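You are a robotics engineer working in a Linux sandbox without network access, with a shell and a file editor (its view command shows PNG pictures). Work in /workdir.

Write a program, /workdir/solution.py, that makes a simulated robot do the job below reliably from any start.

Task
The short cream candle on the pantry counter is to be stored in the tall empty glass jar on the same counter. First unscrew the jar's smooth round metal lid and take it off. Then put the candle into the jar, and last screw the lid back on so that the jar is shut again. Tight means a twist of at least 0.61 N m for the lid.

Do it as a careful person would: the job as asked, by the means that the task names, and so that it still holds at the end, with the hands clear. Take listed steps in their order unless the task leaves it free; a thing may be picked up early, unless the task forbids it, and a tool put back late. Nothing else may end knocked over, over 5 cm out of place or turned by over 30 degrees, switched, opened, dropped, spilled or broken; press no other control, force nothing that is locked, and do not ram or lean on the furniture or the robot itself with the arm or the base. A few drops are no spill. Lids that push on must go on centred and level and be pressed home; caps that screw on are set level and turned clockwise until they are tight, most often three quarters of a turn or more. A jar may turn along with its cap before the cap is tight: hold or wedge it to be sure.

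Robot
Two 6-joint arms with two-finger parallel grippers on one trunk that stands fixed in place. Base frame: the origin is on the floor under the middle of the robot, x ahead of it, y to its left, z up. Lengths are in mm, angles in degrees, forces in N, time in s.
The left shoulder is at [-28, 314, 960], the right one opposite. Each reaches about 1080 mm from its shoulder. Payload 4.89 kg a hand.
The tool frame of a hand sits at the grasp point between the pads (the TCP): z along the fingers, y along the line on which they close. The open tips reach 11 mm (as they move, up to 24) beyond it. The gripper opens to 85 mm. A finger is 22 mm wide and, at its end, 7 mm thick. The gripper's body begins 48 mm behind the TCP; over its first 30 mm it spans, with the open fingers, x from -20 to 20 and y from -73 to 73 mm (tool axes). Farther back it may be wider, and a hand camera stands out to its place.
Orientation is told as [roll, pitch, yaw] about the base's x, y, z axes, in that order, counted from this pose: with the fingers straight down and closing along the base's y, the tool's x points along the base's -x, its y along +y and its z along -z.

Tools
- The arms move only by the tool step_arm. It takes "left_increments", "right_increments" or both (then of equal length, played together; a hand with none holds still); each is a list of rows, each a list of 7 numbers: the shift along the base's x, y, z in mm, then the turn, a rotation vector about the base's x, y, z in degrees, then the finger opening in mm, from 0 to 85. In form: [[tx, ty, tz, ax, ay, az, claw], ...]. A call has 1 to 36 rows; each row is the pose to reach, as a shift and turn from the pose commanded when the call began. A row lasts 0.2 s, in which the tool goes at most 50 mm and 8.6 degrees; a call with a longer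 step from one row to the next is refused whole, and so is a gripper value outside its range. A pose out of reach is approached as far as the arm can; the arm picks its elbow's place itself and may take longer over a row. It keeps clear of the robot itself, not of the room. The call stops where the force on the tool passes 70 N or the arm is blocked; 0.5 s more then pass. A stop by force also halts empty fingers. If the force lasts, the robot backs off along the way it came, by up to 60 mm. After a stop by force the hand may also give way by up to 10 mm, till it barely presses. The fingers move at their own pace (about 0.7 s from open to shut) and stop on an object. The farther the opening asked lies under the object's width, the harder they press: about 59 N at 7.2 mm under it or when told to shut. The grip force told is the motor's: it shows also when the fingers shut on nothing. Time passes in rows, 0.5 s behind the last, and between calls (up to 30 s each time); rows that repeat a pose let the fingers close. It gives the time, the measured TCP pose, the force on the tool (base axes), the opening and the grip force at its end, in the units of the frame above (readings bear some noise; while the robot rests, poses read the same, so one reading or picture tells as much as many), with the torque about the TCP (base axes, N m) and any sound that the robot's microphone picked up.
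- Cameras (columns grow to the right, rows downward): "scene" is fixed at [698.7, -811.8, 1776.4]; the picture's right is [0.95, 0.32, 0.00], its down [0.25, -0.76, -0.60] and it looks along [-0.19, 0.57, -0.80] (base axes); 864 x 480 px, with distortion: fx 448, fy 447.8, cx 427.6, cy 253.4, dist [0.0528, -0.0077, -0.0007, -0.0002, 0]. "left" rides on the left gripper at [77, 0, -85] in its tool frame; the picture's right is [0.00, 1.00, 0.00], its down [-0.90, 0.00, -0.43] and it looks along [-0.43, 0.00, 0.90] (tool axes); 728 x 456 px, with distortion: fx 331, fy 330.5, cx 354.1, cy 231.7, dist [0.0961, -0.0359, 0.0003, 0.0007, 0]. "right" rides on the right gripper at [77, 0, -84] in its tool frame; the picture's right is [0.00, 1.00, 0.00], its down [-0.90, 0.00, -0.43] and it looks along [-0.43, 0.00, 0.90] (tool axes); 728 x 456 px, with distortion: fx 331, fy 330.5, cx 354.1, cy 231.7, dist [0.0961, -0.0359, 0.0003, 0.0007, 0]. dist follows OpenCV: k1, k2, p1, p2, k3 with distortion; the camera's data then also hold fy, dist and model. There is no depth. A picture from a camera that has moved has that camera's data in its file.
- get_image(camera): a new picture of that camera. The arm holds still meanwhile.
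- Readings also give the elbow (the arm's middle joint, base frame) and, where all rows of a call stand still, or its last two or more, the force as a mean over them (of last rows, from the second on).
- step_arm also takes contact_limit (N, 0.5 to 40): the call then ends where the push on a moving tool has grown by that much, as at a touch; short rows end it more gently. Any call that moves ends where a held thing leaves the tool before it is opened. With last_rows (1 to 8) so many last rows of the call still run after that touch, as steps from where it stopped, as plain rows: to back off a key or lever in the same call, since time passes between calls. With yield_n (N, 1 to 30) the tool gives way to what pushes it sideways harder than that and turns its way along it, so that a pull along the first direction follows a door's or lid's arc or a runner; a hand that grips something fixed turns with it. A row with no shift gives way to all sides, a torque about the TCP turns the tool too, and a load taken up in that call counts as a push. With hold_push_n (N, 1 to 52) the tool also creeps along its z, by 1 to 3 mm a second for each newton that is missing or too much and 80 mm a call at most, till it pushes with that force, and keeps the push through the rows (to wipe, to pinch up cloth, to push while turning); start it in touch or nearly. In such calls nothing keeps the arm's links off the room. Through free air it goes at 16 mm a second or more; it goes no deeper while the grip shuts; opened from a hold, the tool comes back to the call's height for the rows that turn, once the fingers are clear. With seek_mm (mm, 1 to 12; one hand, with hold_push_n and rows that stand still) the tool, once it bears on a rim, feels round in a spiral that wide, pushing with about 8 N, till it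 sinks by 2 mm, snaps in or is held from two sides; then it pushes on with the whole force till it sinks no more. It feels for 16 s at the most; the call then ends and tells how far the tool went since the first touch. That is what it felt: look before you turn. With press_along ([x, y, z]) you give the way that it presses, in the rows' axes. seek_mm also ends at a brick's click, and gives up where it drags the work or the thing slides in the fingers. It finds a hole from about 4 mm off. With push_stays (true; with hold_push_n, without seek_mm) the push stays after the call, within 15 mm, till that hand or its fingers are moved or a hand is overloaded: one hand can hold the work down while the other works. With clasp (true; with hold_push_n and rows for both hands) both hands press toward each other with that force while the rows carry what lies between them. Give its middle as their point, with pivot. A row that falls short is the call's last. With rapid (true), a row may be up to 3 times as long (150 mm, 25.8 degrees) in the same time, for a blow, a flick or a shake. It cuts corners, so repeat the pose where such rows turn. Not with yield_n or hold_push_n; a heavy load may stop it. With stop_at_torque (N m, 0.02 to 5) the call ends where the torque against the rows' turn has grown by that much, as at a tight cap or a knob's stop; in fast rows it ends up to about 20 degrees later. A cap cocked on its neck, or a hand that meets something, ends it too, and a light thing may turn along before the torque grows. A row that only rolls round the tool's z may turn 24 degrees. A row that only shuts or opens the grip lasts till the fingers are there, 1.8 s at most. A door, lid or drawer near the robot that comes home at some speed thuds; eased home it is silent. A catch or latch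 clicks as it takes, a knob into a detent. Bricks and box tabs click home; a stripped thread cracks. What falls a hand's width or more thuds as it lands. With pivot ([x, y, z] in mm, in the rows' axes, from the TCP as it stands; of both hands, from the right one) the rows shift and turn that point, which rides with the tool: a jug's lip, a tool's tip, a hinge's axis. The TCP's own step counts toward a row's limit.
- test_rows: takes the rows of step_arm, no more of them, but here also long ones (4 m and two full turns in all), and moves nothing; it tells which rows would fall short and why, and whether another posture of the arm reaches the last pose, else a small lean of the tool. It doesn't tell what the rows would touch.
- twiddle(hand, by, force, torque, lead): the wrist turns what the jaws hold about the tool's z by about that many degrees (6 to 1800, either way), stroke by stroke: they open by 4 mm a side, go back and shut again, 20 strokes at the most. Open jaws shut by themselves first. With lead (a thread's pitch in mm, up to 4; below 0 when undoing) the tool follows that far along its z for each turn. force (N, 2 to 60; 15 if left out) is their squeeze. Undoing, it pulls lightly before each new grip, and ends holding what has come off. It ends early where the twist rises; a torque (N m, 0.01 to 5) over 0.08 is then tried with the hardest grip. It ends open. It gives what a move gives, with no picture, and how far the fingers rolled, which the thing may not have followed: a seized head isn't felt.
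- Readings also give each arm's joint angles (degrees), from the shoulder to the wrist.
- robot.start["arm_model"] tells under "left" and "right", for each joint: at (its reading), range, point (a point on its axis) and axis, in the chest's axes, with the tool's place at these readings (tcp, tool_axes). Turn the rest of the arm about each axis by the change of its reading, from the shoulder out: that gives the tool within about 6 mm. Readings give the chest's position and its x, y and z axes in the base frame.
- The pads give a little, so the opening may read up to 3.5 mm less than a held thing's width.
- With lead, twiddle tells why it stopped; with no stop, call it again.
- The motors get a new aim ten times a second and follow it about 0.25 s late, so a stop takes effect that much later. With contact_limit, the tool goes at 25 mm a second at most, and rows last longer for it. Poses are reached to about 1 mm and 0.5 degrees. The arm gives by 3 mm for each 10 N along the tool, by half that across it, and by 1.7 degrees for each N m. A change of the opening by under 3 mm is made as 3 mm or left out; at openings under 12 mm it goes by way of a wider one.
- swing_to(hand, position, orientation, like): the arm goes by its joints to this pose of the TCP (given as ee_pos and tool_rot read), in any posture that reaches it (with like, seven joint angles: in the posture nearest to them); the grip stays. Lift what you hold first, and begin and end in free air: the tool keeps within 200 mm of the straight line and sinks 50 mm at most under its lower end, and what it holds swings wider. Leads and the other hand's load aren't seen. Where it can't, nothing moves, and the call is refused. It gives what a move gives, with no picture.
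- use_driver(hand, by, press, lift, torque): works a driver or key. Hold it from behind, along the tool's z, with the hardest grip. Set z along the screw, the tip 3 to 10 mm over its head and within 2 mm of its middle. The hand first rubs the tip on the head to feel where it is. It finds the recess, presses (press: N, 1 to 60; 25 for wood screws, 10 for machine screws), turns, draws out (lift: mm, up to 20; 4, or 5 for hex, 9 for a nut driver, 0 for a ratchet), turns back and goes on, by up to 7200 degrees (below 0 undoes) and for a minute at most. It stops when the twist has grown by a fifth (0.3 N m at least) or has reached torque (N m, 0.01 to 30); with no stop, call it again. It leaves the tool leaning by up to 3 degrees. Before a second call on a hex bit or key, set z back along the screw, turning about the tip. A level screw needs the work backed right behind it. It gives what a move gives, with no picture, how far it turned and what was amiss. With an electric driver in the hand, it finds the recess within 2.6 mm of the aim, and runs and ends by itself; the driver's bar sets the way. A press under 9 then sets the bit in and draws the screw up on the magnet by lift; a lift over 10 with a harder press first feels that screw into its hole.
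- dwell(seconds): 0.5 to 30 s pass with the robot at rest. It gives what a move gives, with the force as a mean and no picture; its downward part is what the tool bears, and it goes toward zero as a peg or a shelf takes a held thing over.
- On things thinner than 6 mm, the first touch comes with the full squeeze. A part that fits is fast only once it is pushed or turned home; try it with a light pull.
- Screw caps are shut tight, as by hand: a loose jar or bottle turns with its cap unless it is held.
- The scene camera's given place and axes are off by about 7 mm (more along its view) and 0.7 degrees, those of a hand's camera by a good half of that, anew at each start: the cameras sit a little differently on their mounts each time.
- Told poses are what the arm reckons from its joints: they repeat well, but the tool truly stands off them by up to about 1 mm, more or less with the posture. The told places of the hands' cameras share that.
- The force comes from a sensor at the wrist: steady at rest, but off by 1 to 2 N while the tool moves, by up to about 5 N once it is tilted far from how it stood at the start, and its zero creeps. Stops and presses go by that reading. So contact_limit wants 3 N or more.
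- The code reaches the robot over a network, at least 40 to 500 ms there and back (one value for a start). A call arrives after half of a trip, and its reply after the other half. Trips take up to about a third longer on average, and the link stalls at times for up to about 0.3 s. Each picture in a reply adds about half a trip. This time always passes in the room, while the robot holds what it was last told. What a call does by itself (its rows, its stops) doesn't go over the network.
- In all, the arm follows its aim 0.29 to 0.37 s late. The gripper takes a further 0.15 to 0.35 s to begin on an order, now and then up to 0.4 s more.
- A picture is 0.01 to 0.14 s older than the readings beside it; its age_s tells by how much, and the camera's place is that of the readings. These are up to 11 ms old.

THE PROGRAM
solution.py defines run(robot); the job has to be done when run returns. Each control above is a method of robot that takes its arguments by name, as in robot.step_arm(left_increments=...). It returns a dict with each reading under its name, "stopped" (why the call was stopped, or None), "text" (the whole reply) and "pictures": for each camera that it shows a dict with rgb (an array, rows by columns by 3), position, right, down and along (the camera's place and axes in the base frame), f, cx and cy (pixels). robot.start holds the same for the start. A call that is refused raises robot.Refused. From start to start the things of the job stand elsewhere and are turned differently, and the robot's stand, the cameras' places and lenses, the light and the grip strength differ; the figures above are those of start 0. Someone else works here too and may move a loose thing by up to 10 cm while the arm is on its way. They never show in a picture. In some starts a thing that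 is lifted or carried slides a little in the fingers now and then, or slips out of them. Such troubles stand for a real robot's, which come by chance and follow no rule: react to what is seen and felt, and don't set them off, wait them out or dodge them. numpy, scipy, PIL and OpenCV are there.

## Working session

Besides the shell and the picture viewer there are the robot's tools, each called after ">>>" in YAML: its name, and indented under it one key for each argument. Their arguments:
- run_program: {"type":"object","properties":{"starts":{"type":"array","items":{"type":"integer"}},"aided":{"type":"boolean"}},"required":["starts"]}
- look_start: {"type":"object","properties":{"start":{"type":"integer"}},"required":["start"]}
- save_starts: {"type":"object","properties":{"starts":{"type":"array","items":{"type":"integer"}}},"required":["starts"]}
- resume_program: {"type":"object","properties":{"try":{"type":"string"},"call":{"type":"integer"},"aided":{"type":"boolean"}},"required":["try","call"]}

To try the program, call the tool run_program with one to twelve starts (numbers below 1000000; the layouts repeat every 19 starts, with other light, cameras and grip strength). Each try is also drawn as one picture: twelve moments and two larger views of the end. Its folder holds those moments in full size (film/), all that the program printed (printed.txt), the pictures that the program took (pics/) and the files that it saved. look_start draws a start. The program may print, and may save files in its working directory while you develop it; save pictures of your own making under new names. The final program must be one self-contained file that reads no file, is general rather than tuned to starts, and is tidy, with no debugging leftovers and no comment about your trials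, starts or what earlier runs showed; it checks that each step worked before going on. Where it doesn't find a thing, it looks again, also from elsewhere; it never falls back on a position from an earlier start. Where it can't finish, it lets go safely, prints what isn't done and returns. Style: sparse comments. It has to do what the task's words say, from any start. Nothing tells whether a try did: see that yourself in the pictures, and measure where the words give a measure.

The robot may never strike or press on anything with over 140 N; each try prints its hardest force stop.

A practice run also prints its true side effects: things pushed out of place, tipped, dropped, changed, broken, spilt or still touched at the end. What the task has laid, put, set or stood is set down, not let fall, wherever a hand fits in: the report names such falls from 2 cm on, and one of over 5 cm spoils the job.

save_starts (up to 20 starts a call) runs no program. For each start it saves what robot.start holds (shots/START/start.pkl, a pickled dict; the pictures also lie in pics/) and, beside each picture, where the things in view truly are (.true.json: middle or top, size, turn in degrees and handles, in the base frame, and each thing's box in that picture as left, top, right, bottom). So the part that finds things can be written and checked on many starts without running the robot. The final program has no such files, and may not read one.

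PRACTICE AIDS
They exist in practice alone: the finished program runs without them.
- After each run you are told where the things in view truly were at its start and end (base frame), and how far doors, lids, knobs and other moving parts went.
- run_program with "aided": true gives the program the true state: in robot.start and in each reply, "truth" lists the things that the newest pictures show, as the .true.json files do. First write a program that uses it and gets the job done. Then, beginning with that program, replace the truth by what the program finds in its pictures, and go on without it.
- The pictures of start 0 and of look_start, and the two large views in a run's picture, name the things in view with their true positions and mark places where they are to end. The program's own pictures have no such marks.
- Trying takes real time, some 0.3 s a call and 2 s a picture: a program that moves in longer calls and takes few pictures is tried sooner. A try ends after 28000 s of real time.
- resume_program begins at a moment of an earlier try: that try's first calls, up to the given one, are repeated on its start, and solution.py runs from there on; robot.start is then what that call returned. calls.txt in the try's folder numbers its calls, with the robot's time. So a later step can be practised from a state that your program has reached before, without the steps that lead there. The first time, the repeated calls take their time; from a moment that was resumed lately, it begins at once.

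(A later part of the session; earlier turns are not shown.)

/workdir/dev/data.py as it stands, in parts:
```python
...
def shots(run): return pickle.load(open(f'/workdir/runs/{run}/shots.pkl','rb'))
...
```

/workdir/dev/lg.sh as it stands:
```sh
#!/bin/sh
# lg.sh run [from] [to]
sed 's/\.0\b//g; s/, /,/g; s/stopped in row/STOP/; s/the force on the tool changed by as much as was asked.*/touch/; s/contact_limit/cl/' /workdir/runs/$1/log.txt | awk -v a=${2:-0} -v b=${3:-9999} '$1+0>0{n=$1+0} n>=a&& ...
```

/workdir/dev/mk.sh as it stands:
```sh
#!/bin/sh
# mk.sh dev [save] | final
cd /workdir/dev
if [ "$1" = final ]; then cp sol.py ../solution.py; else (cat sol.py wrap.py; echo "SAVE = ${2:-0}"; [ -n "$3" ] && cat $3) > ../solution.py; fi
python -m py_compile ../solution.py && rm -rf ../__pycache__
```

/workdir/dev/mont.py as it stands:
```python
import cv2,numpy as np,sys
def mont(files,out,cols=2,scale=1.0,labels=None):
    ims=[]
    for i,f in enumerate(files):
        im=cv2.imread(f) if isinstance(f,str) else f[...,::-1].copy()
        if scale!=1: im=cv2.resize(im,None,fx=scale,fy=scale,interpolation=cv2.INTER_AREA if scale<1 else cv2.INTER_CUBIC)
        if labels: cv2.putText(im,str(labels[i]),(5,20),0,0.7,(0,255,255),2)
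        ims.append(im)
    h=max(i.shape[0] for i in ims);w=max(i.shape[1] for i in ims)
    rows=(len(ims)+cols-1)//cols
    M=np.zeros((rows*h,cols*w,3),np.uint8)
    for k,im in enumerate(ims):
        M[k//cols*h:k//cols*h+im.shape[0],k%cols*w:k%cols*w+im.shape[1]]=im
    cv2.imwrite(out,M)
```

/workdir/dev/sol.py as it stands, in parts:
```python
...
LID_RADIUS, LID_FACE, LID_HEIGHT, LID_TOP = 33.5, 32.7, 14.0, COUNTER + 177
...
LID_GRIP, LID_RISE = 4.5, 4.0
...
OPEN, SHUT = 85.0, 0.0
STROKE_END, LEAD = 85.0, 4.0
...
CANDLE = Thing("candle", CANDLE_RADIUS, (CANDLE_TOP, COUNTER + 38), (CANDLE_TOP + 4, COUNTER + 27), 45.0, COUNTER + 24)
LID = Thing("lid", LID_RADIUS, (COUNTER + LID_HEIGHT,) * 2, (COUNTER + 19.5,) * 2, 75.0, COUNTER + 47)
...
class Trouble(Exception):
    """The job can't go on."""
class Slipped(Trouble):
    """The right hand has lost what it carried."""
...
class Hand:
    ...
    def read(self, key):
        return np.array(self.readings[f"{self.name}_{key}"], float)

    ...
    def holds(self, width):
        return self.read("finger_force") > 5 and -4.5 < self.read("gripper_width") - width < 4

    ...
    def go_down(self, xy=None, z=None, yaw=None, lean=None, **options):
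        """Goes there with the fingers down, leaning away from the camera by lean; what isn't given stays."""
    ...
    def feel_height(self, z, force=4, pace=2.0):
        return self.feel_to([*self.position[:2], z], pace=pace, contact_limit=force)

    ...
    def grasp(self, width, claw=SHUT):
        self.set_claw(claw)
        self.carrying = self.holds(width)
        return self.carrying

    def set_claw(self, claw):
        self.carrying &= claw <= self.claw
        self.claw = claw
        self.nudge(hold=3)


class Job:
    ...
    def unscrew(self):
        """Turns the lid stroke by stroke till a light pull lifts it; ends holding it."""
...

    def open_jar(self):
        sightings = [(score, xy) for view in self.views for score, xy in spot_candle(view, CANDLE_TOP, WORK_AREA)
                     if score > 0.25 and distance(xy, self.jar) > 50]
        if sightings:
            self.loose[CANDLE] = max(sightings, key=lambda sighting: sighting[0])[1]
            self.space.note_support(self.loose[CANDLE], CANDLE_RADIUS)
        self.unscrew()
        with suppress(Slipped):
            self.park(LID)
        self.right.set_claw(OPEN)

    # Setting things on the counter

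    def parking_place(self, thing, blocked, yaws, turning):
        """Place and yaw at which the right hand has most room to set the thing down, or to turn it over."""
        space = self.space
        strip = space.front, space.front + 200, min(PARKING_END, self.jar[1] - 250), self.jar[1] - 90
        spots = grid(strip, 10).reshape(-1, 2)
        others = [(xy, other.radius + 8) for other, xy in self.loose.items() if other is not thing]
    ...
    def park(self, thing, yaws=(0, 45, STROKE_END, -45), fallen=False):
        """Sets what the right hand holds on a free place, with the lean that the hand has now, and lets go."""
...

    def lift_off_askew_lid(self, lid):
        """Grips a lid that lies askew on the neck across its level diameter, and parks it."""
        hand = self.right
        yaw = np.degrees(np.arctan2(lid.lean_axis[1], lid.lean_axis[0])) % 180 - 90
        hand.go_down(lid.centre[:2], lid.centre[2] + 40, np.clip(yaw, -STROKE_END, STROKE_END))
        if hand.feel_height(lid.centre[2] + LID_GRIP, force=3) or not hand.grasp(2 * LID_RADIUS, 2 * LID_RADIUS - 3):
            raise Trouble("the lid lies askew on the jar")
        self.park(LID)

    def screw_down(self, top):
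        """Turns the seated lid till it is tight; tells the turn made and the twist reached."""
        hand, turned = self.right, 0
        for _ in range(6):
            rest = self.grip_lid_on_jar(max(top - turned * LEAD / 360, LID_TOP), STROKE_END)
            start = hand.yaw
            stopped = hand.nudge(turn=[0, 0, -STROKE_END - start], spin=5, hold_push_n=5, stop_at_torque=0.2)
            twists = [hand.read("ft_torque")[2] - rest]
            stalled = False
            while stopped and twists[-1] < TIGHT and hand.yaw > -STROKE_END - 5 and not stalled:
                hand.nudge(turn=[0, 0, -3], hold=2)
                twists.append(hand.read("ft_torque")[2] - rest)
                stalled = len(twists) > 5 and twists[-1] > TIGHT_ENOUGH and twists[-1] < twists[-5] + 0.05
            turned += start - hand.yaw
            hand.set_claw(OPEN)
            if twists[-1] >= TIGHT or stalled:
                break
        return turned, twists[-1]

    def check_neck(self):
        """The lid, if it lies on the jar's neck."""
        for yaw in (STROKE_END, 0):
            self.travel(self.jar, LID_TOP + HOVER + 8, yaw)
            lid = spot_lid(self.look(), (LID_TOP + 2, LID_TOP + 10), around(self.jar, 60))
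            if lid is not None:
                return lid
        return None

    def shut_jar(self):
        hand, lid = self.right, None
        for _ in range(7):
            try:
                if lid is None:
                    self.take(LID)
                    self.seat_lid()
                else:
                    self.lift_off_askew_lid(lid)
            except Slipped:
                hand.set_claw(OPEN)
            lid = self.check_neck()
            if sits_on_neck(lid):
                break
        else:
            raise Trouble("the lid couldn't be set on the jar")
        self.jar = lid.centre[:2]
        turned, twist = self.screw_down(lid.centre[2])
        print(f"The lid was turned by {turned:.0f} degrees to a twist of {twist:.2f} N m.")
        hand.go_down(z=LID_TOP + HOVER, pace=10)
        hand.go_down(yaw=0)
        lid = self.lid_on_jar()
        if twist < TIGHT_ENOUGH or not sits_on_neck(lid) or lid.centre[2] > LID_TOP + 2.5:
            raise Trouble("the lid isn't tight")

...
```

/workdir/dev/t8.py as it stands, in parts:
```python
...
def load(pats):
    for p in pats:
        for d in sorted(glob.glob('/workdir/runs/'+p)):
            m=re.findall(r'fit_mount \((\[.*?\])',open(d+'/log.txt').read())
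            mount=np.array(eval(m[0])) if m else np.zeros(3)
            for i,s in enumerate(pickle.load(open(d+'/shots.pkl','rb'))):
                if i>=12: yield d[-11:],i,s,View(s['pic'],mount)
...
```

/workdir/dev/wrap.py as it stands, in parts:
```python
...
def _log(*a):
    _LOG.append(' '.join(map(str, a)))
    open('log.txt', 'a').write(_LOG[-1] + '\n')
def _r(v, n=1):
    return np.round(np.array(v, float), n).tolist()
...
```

```bash
cd /workdir/dev && python - <<'EOF'
s=open('sol.py').read()
old=s[s.index('    def lift_off_askew_lid'):s.index('    def screw_down')]
s=s.replace(old,'')
old2=s[s.index('    def check_neck'):s.index('    def shut_jar')]
s=s.replace(old2,'')
grip='''    def grip_loose_lid(self, lid):
        """Grips a lid that lies on the neck, maybe askew, across its level diameter."""
        hand = self.right
        yaw = np.degrees(np.arctan2(lid.lean_axis[1], lid.lean_axis[0])) % 180 - 90
        hand.go_down(lid.centre[:2], lid.centre[2] + 40, np.clip(yaw, -STROKE_END, STROKE_END))
        if hand.feel_height(lid.centre[2] + LID_GRIP, force=3) or not hand.grasp(2 * LID_RADIUS, 2 * LID_RADIUS - 3):
            raise Trouble("the lid lies askew on the jar")

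'''
s=s.replace('    def open_jar(self):',old2+grip+'    def open_jar(self):')
s=s.replace('''        self.unscrew()
        with suppress(Slipped):
            self.park(LID)
        self.right.set_claw(OPEN)
''','''        self.unscrew()
        for _ in range(4):
            with suppress(Slipped):
                self.park(LID)
                return
            self.right.set_claw(OPEN)
            lid = self.check_neck()
            if lid is None:
                return
            self.grip_loose_lid(lid)
        raise Trouble("the lid kept falling back on the jar")
''')
s=s.replace('''                    self.lift_off_askew_lid(lid)
''','''                    self.grip_loose_lid(lid)
                    self.park(LID)
''')
open('sol.py','w').write(s)
EOF
cat > x6.py <<'EOF'

# lets go of what is carried at the n-th carried call (dev only)
_PLAN = {658: (LID, 1), 659: (LID, 2), 682: (CANDLE, 2), 662: (CANDLE, 3), 646: (CANDLE, 1), 700: (LID, 9), 653: (CANDLE, 4), 671: (LID, 10)}
_nudge = Hand.nudge; _state = dict(n=0, done=False, plan=None)
def _nudge2(self, *a, **k):
    r = _nudge(self, *a, **k)
    if self.name == 'right' and self.carrying and not _state['done']:
        thing, when = _state['plan']
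        if self.holds(2 * thing.radius):
            _state['n'] += 1
            if _state['n'] == when:
                _state['done'] = True; _log('LET GO', _r(self.position))
                self.set_claw(OPEN); raise Slipped('test')
    return r
Hand.nudge = _nudge2
_open = Job.open_jar
def _open2(self):
    _state['plan'] = _PLAN[min(_PLAN, key=lambda x: abs(x - self.jar[0]) + 50 * (abs(self.jar[1] - {658: 93, 659: -141, 682: -240, 662: -71, 646: 19, 700: -172, 653: -256, 671: 93}[x]) > 10))]
    _open(self)
Job.open_jar = _open2
EOF
./mk.sh dev 1 x6.py
```

```text
(no output)
```

>>> run_program:
  starts: [70,71,72,73,75,77,78,82]
  aided: true

```text
start 70: the program ran to its end; ended at 267 s after 137 calls; force stops 0; side effects: none; picture: runs/034_start70/film.png
truly, at the start (base frame, mm): empty jar middle [658.0, 93.0, 962.0], turned -62.0 degrees; candle middle [727.0, -245.0, 901.0], turned -81.0 degrees; lid middle [658.0, 93.0, 1045.0], turned -62.0 degrees
truly, at the end (base frame, mm): empty jar middle [658.0, 93.0, 962.0], turned -61.0 degrees; candle middle [660.0, 94.0, 905.0], turned -88.0 degrees; lid middle [658.0, 93.0, 1046.0], turned 66.0 degrees; microwave stop button middle [776.0, 113.0, 949.0], slid to -0.0 (shut 0.0, open 3.0); microwave timer dial middle [769.0, 94.0, 1012.0], turned to 0.0 degrees (shut 0.0, open 180.0); microwave door middle [788.0, 305.0, 987.0], turned to 0.0 degrees (shut 0.0, open 95.0); microwave start button middle [776.0, 76.0, 949.0], slid to -0.0 (shut 0.0, open 3.0); baking cupboard latch middle [595.0, -18.0, 733.0], turned to -0.0 degrees (shut 0.0, open 90.0); bread roll middle [760.0, -545.0, 902.0]; roll pan middle [760.0, -600.0, 885.0], turned -90.0 degrees; bread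 roll middle [760.0, -655.0, 902.0]; toaster browning dial middle [747.0, 564.0, 913.0], turned to 100.0 degrees (shut 0.0, open 250.0)
truly, parts that move: microwave door turns from 0 (shut) to 95 (open) degrees: 0 at the start, 0 to 0 on the way, 0 at the end; microwave timer dial turns from 0 (shut) to 180 (open) degrees: 0 at the start, 0 to 0 on the way, 0 at the end; microwave stop button slides from 0 (shut) to 3 (open) mm: -0 at the start, -0 to -0 on the way, -0 at the end; microwave start button slides from 0 (shut) to 3 (open) mm: -0 at the start, -0 to -0 on the way, -0 at the end; baking cupboard latch turns from 0 (shut) to 90 (open) degrees: -0 at the start, -0 to -0 on the way, -0 at the end; toaster browning dial turns from 0 (shut) to 250 (open) degrees: 100 at the start, 100 to 100 on the way, 100 at the end
The lid was turned by 263 degrees to a twist of 0.93 N m.
The candle is in the jar and the lid is tight.

start 71: the program ran to its end; ended at 336 s after 140 calls; force stops 0; side effects: none; picture: runs/034_start71/film.png
truly, at the start (base frame, mm): empty jar middle [659.0, -141.0, 962.0], turned -102.0 degrees; candle middle [757.0, -231.0, 901.0], turned -101.0 degrees; lid middle [659.0, -141.0, 1045.0], turned -102.0 degrees; microwave timer dial middle [769.0, 94.0, 1012.0], turned to 0.0 degrees (shut 0.0, open 180.0)
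truly, at the end (base frame, mm): empty jar middle [661.0, -141.0, 962.0], turned -104.0 degrees; candle middle [662.0, -140.0, 905.0], turned -99.0 degrees; lid middle [661.0, -141.0, 1046.0], turned 34.0 degrees; baking cupboard latch middle [595.0, -18.0, 733.0], turned to -0.0 degrees (shut 0.0, open 90.0); microwave timer dial middle [769.0, 94.0, 1012.0], turned to 0.0 degrees (shut 0.0, open 180.0); microwave start button middle [776.0, 76.0, 949.0], slid to -0.0 (shut 0.0, open 3.0); microwave stop button middle [776.0, 113.0, 949.0], slid to -0.0 (shut 0.0, open 3.0); slotted wooden block middle [837.0, -90.0, 975.0], turned -94.0 degrees; bread roll middle [760.0, -545.0, 902.0]; roll pan middle [760.0, -600.0, 885.0], turned -90.0 degrees; bread roll middle [760.0, -655.0, 902.0]; microwave door middle [788.0, 305.0, 987.0], turned to 0.0 degrees (shut 0.0, open 95.0)
truly, parts that move: microwave timer dial turns from 0 (shut) to 180 (open) degrees: 0 at the start, 0 to 0 on the way, 0 at the end; microwave door turns from 0 (shut) to 95 (open) degrees: 0 at the start, 0 to 0 on the way, 0 at the end; microwave stop button slides from 0 (shut) to 3 (open) mm: -0 at the start, -0 to -0 on the way, -0 at the end; microwave start button slides from 0 (shut) to 3 (open) mm: -0 at the start, -0 to -0 on the way, -0 at the end; baking cupboard latch turns from 0 (shut) to 90 (open) degrees: -0 at the start, -0 to -0 on the way, -0 at the end
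The lid was turned by 262 degrees to a twist of 0.94 N m.
The candle is in the jar and the lid is tight.

start 72: the program ran to its end; ended at 317 s after 153 calls; force stops 0; side effects: none; picture: runs/034_start72/film.png
truly, at the start (base frame, mm): empty jar middle [682.0, -240.0, 962.0], turned 152.0 degrees; candle middle [650.0, -487.0, 901.0], turned -40.0 degrees; lid middle [682.0, -240.0, 1045.0], turned 152.0 degrees
truly, at the end (base frame, mm): empty jar middle [683.0, -240.0, 962.0], turned 153.0 degrees; candle middle [691.0, -244.0, 905.0], turned -40.0 degrees; lid middle [683.0, -240.0, 1046.0], turned -128.0 degrees; baking cupboard latch middle [595.0, -18.0, 733.0], turned to -0.0 degrees (shut 0.0, open 90.0); microwave start button middle [777.0, 76.0, 949.0], slid to -0.0 (shut 0.0, open 3.0); microwave timer dial middle [769.0, 94.0, 1012.0], turned to 0.0 degrees (shut 0.0, open 180.0); slotted wooden block middle [837.0, -90.0, 975.0], turned -94.0 degrees; microwave stop button middle [777.0, 113.0, 949.0], slid to -0.0 (shut 0.0, open 3.0); bread roll middle [760.0, -545.0, 902.0]; roll pan middle [760.0, -600.0, 885.0], turned -90.0 degrees; bread roll middle [760.0, -655.0, 902.0]
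truly, parts that move: microwave door turns from 0 (shut) to 95 (open) degrees: 0 at the start, 0 to 0 on the way, 0 at the end; microwave timer dial turns from 0 (shut) to 180 (open) degrees: 0 at the start, 0 to 0 on the way, 0 at the end; microwave stop button slides from 0 (shut) to 3 (open) mm: -0 at the start, -0 to -0 on the way, -0 at the end; microwave start button slides from 0 (shut) to 3 (open) mm: -0 at the start, -0 to -0 on the way, -0 at the end; baking cupboard latch turns from 0 (shut) to 90 (open) degrees: -0 at the start, -0 to -0 on the way, -0 at the end
The lid was turned by 263 degrees to a twist of 0.97 N m.
The candle is in the jar and the lid is tight.

start 73: the program ran to its end; ended at 269 s after 127 calls; force stops 0; side effects: none; picture: runs/034_start73/film.png
truly, at the start (base frame, mm): empty jar middle [662.0, -71.0, 962.0], turned -92.0 degrees; candle middle [708.0, -473.0, 901.0], turned 140.0 degrees; lid middle [662.0, -71.0, 1045.0], turned -92.0 degrees
truly, at the end (base frame, mm): empty jar middle [663.0, -71.0, 962.0], turned -92.0 degrees; candle middle [664.0, -69.0, 905.0], turned 150.0 degrees; lid middle [663.0, -71.0, 1046.0], turned -33.0 degrees; microwave timer dial middle [769.0, 44.0, 1012.0], turned to 0.0 degrees (shut 0.0, open 180.0); baking cupboard latch middle [595.0, -68.0, 733.0], turned to -0.0 degrees (shut 0.0, open 90.0); microwave stop button middle [776.0, 63.0, 949.0], slid to -0.0 (shut 0.0, open 3.0); microwave start button middle [776.0, 26.0, 949.0], slid to -0.0 (shut 0.0, open 3.0); microwave door middle [788.0, 255.0, 987.0], turned to 0.0 degrees (shut 0.0, open 95.0); bread roll middle [760.0, -595.0, 902.0]; slotted wooden block middle [837.0, -140.0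, 975.0], turned -94.0 degrees
truly, parts that move: microwave door turns from 0 (shut) to 95 (open) degrees: 0 at the start, 0 to 0 on the way, 0 at the end; microwave timer dial turns from 0 (shut) to 180 (open) degrees: 0 at the start, 0 to 0 on the way, 0 at the end; microwave stop button slides from 0 (shut) to 3 (open) mm: -0 at the start, -0 to -0 on the way, -0 at the end; microwave start button slides from 0 (shut) to 3 (open) mm: -0 at the start, -0 to -0 on the way, -0 at the end; baking cupboard latch turns from 0 (shut) to 90 (open) degrees: -0 at the start, -0 to -0 on the way, -0 at the end
Something has slipped out of the fingers.
The lid was turned by 279 degrees to a twist of 1.03 N m.
The candle is in the jar and the lid is tight.

start 75: the program ran to its end; ended at 392 s after 197 calls; force stops 0; side effects: none; picture: runs/034_start75/film.png
truly, at the start (base frame, mm): empty jar middle [646.0, 19.0, 962.0], turned -120.0 degrees; candle middle [751.0, -392.0, 901.0], turned 175.0 degrees; lid middle [646.0, 19.0, 1045.0], turned -120.0 degrees
truly, at the end (base frame, mm): empty jar middle [647.0, 19.0, 962.0], turned -120.0 degrees; candle middle [648.0, 12.0, 905.0], turned -99.0 degrees; lid middle [647.0, 19.0, 1046.0], turned -33.0 degrees; microwave timer dial middle [769.0, 94.0, 1012.0], turned to 0.0 degrees (shut 0.0, open 180.0); microwave stop button middle [776.0, 113.0, 949.0], slid to -0.0 (shut 0.0, open 3.0); microwave start button middle [776.0, 76.0, 949.0], slid to -0.0 (shut 0.0, open 3.0); baking cupboard latch middle [595.0, -18.0, 733.0], turned to -0.0 degrees (shut 0.0, open 90.0); microwave door middle [788.0, 305.0, 987.0], turned to 0.0 degrees (shut 0.0, open 95.0); bread roll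 middle [760.0, -545.0, 902.0]; roll pan middle [760.0, -600.0, 885.0], turned -90.0 degrees; bread roll middle [760.0, -655.0, 902.0]; slotted wooden block middle [837.0, -90.0, 975.0], turned -94.0 degrees
truly, parts that move: microwave door turns from 0 (shut) to 95 (open) degrees: 0 at the start, 0 to 0 on the way, 0 at the end; microwave timer dial turns from 0 (shut) to 180 (open) degrees: 0 at the start, 0 to 0 on the way, 0 at the end; microwave stop button slides from 0 (shut) to 3 (open) mm: -0 at the start, -0 to -0 on the way, -0 at the end; microwave start button slides from 0 (shut) to 3 (open) mm: -0 at the start, -0 to -0 on the way, -0 at the end; baking cupboard latch turns from 0 (shut) to 90 (open) degrees: -0 at the start, -0 to -0 on the way, -0 at the end
The lid was turned by 264 degrees to a twist of 0.99 N m.
The candle is in the jar and the lid is tight.

start 77: the program ran to its end; ended at 162 s after 82 calls; force stops 0; side effects: none; picture: runs/034_start77/film.png
truly, at the start (base frame, mm): empty jar middle [700.0, -172.0, 962.0], turned 168.0 degrees; candle middle [843.0, -287.0, 901.0], turned 154.0 degrees; lid middle [700.0, -172.0, 1045.0], turned 168.0 degrees
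truly, at the end (base frame, mm): empty jar middle [700.0, -173.0, 962.0], turned 168.0 degrees; candle middle [900.0, -209.0, 901.0], turned 159.0 degrees; slotted wooden block middle [887.0, -90.0, 975.0], turned -94.0 degrees; rice sack middle [1012.0, -344.0, 1034.0], turned -96.0 degrees; lid middle [727.0, -320.0, 882.0], turned 63.0 degrees; baking cupboard latch middle [645.0, -18.0, 733.0], turned to -0.0 degrees (shut 0.0, open 90.0); microwave start button middle [826.0, 76.0, 949.0], slid to -0.0 (shut 0.0, open 3.0); microwave timer dial middle [819.0, 94.0, 1012.0], turned to 0.0 degrees (shut 0.0, open 180.0); microwave stop button middle [826.0, 113.0, 949.0], slid to -0.0 (shut 0.0, open 3.0); microwave plug middle [1172.0, -15.0, 930.0], turned -90.0 degrees; bread roll middle [810.0, -545.0, 902.0]; stoneware bowl middle [955.0, -169.0, 1466.0], turned -90.0 degrees; microwave cord middle [1161.0, 40.0, 891.0]; stoneware bowl middle [955.0, -169.0, 1490.0], turned -91.0 degrees; microwave middle [987.0, 263.0, 989.0], turned -90.0 degrees; roll pan middle [810.0, -600.0, 885.0], turned -90.0 degrees
truly, parts that move: microwave timer dial turns from 0 (shut) to 180 (open) degrees: 0 at the start, 0 to 0 on the way, 0 at the end; microwave stop button slides from 0 (shut) to 3 (open) mm: -0 at the start, -0 to -0 on the way, -0 at the end; microwave door turns from 0 (shut) to 95 (open) degrees: 0 at the start, 0 to 0 on the way, 0 at the end; microwave start button slides from 0 (shut) to 3 (open) mm: -0 at the start, -0 to -0 on the way, -0 at the end; baking cupboard latch turns from 0 (shut) to 90 (open) degrees: -0 at the start, -0 to -0 on the way, -0 at the end
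Stopped, as the right hand didn't get to [ 892. -213. 1085.]: out of reach. Not done: putting the candle in, screwing the lid on.
The hands couldn't be taken clear: the right hand didn't get to [ 889. -213. 1085.]: out of reach

start 78: the program ran to its end; ended at 270 s after 129 calls; force stops 0; side effects: none; picture: runs/034_start78/film.png
truly, at the start (base frame, mm): empty jar middle [653.0, -256.0, 962.0], turned -88.0 degrees; candle middle [651.0, -404.0, 901.0], turned -113.0 degrees; lid middle [653.0, -256.0, 1045.0], turned -88.0 degrees
truly, at the end (base frame, mm): empty jar middle [653.0, -257.0, 962.0], turned -89.0 degrees; candle middle [649.0, -268.0, 905.0], turned -126.0 degrees; lid middle [653.0, -257.0, 1046.0], turned -21.0 degrees; baking cupboard latch middle [595.0, -18.0, 733.0], turned to -0.0 degrees (shut 0.0, open 90.0); microwave start button middle [777.0, 76.0, 949.0], slid to -0.0 (shut 0.0, open 3.0); slotted wooden block middle [837.0, -90.0, 975.0], turned -94.0 degrees; microwave timer dial middle [769.0, 94.0, 1012.0], turned to 0.0 degrees (shut 0.0, open 180.0); bread roll middle [760.0, -545.0, 902.0]; microwave stop button middle [777.0, 113.0, 949.0], slid to -0.0 (shut 0.0, open 3.0); roll pan middle [760.0, -600.0, 885.0], turned -90.0 degrees; bread roll middle [760.0, -655.0, 902.0]
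truly, parts that move: microwave door turns from 0 (shut) to 95 (open) degrees: 0 at the start, 0 to 0 on the way, 0 at the end; microwave timer dial turns from 0 (shut) to 180 (open) degrees: 0 at the start, 0 to 0 on the way, 0 at the end; microwave stop button slides from 0 (shut) to 3 (open) mm: -0 at the start, -0 to -0 on the way, -0 at the end; microwave start button slides from 0 (shut) to 3 (open) mm: -0 at the start, -0 to -0 on the way, -0 at the end; baking cupboard latch turns from 0 (shut) to 90 (open) degrees: -0 at the start, -0 to -0 on the way, -0 at the end
The lid was turned by 263 degrees to a twist of 0.94 N m.
The candle is in the jar and the lid is tight.

start 82: the program ran to its end; ended at 266 s after 122 calls; force stops 0; side effects: none; picture: runs/034_start82/film.png
truly, at the start (base frame, mm): empty jar middle [671.0, 93.0, 962.0], turned 79.0 degrees; candle middle [733.0, -417.0, 901.0], turned -26.0 degrees; lid middle [671.0, 93.0, 1045.0], turned 79.0 degrees
truly, at the end (base frame, mm): empty jar middle [671.0, 93.0, 962.0], turned 79.0 degrees; candle middle [672.0, 94.0, 905.0], turned -34.0 degrees; lid middle [671.0, 93.0, 1046.0], turned 154.0 degrees; microwave timer dial middle [769.0, 94.0, 1012.0], turned to 0.0 degrees (shut 0.0, open 180.0); microwave door middle [788.0, 305.0, 987.0], turned to 0.0 degrees (shut 0.0, open 95.0); baking cupboard latch middle [595.0, -18.0, 733.0], turned to -0.0 degrees (shut 0.0, open 90.0); bread roll middle [760.0, -545.0, 902.0]; roll pan middle [760.0, -600.0, 885.0], turned -90.0 degrees; toaster browning dial middle [747.0, 564.0, 913.0], turned to 100.0 degrees (shut 0.0, open 250.0); bread roll middle [760.0, -655.0, 902.0]
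truly, parts that move: microwave door turns from 0 (shut) to 95 (open) degrees: 0 at the start, 0 to 0 on the way, 0 at the end; microwave timer dial turns from 0 (shut) to 180 (open) degrees: 0 at the start, 0 to 0 on the way, 0 at the end; microwave start button slides from 0 (shut) to 3 (open) mm: -0 at the start, -0 to -0 on the way, -0 at the end; microwave stop button slides from 0 (shut) to 3 (open) mm: -0 at the start, -0 to -0 on the way, -0 at the end; baking cupboard latch turns from 0 (shut) to 90 (open) degrees: -0 at the start, -0 to -0 on the way, -0 at the end; toaster browning dial turns from 0 (shut) to 250 (open) degrees: 100 at the start, 100 to 100 on the way, 100 at the end
The lid was turned by 263 degrees to a twist of 0.98 N m.
The candle is in the jar and the lid is tight.
```

```bash
cd /workdir/dev; cp sol.py sol_v6.py; ./lg.sh 034_start77 60 82 200 | sed 's/Mz [-0-9.]* //' | grep -v spot_candle; python - <<'EOF'
import pickle
from mont import mont
S=pickle.load(open('/workdir/runs/034_start77/shots.pkl','rb'))
print(len(S))
mont([s['pic']['rgb'] for s in S[-4:]],'m.jpg',2,1.0,[s['n'] for s in S[-4:]])
EOF
ls ../runs/034_start77/film | tail -4
```

```text
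60 R reach_for>_nudge2 {'cl': 8} t124 [842.3,-288.3,955.2] [-0.1,-0.1,25.2] F [-0.5,0.2,0.8] w 84.8 0  
61 PIC 15 take>reach_for j[700,-173,962]/168/0 l[727,-320,882]/63/0 c[900,-209,901]/159/0
     = see (0.41,[918,-193],True,44)
62 R sightings>_nudge2  t126 [842,-288.4,1084.6] [-0.1,-0.2,25.2] F [-0.2,-0.1,-0.1] w 84.8 0  
63 R sightings>_nudge2  t128 [745.2,-288.4,1084.6] [0.2,0.2,25.2] F [0,0.3,0.1] w 84.8 0  
64 R sightings>_nudge2  t129 [744.9,-288.2,1140.9] [-0.1,-0.2,25.2] F [-0.1,1.2,0] w 84.8 0.1  
65 R sightings>_nudge2  t131 [744.9,-193,1139.6] [0.2,0.3,-0.2] F [0.1,0.4,0.3] w 84.8 0  
66 R sightings>_nudge2  t132 [745,-193,1084.6] [-0.4,-0.1,0.3] F [0.7,0.2,0.2] w 84.8 0  
67 PIC 16 take>sightings j[700,-173,962]/168/0 l[727,-320,882]/63/0 c[900,-209,901]/159/0
     = see (0.75,[900,-211],False,None)
     = plan_grip ([700,-173],45,0)
68 R reach_for>_nudge2  t134 [744.8,-192.8,1140.1] [0.1,-0.3,0.3] F [0.1,0,-0.3] w 84.8 0  
69 R reach_for>_nudge2  t136 [744.9,-273.3,1139.8] [0.2,0.2,45] F [-0.4,0.6,0] w 84.8 0.1  
70 R reach_for>_nudge2  t138 [745.3,-273.4,1085.4] [-0.1,0.2,44.9] F [0.2,-0.1,0.9] w 84.8 0  
71 R reach_for>_nudge2 {'cl': 8} t144 [877.5,-220,1084.7] [-0.2,-0.1,45] F [0.2,0.1,-0.1] w 84.8 0.1  
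72 PIC 17 take>reach_for j[700,-173,962]/168/0 l[727,-320,882]/63/0 c[900,-209,901]/159/0
     = see (0.74,[899,-210],False,None)
73 R reach_for>_nudge2 {'cl': 8} t150 [892.1,-212.7,993.8] [-0.6,-0.1,44.7] F [-1.8,1.2,0.3] w 84.8 0.1 STOP 22 (right hand): touch
74 PIC 18 take>reach_for j[700,-173,962]/168/0 l[727,-320,882]/63/0 c[900,-209,901]/159/0
     = see (0.74,[900,-210],False,None)
75 R sightings>_nudge2  t151 [891.6,-213.1,1052.4] [0,-0.4,44.7] F [-0.3,0.6,0.1] w 84.8 0  
76 PIC 19 take>sightings j[700,-173,962]/168/0 l[727,-320,882]/63/0 c[900,-209,901]/159/0
     = see (0.74,[900,-210],False,None)
     = plan_grip ([700,-173],50,-20)
77 R reach_for>_nudge2  t152 [889.6,-212.9,1058.7] [0,-0.4,44.7] F [-0.1,0.8,-0.1] w 84.8 0.1  
78 R let_go>_nudge2  t154 [889.4,-213.3,1058.9] [0,-0.4,44.7] F [0.1,0.6,-0.1] w 84.8 0.1  
79 R let_go>_nudge2  t155 [887.2,-213.9,1067.6] [-0.4,-0.6,44.7] F [0,0.7,0.3] w 84.8 0.1  
80 L release_jar>_nudge2  t157 [699.9,-171.7,975.1] [-18.5,89.6,126.6] F [1,3.7,4.9] w 85.1 0.1  
81 L release_jar>_nudge2  t160 [642.6,-131.2,974.9] [-19.4,89.6,125.8] F [1.3,3.3,5.3] w 85.1 0.1  
82 L release_jar>_nudge2  t162 [520.4,-46.1,975.2] [-17,89.5,128.1] F [1.5,3.3,4.7] w 85.1 0.1  
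20
08_118s.png
09_131s.png
10_153s.png
11_162s.png
```

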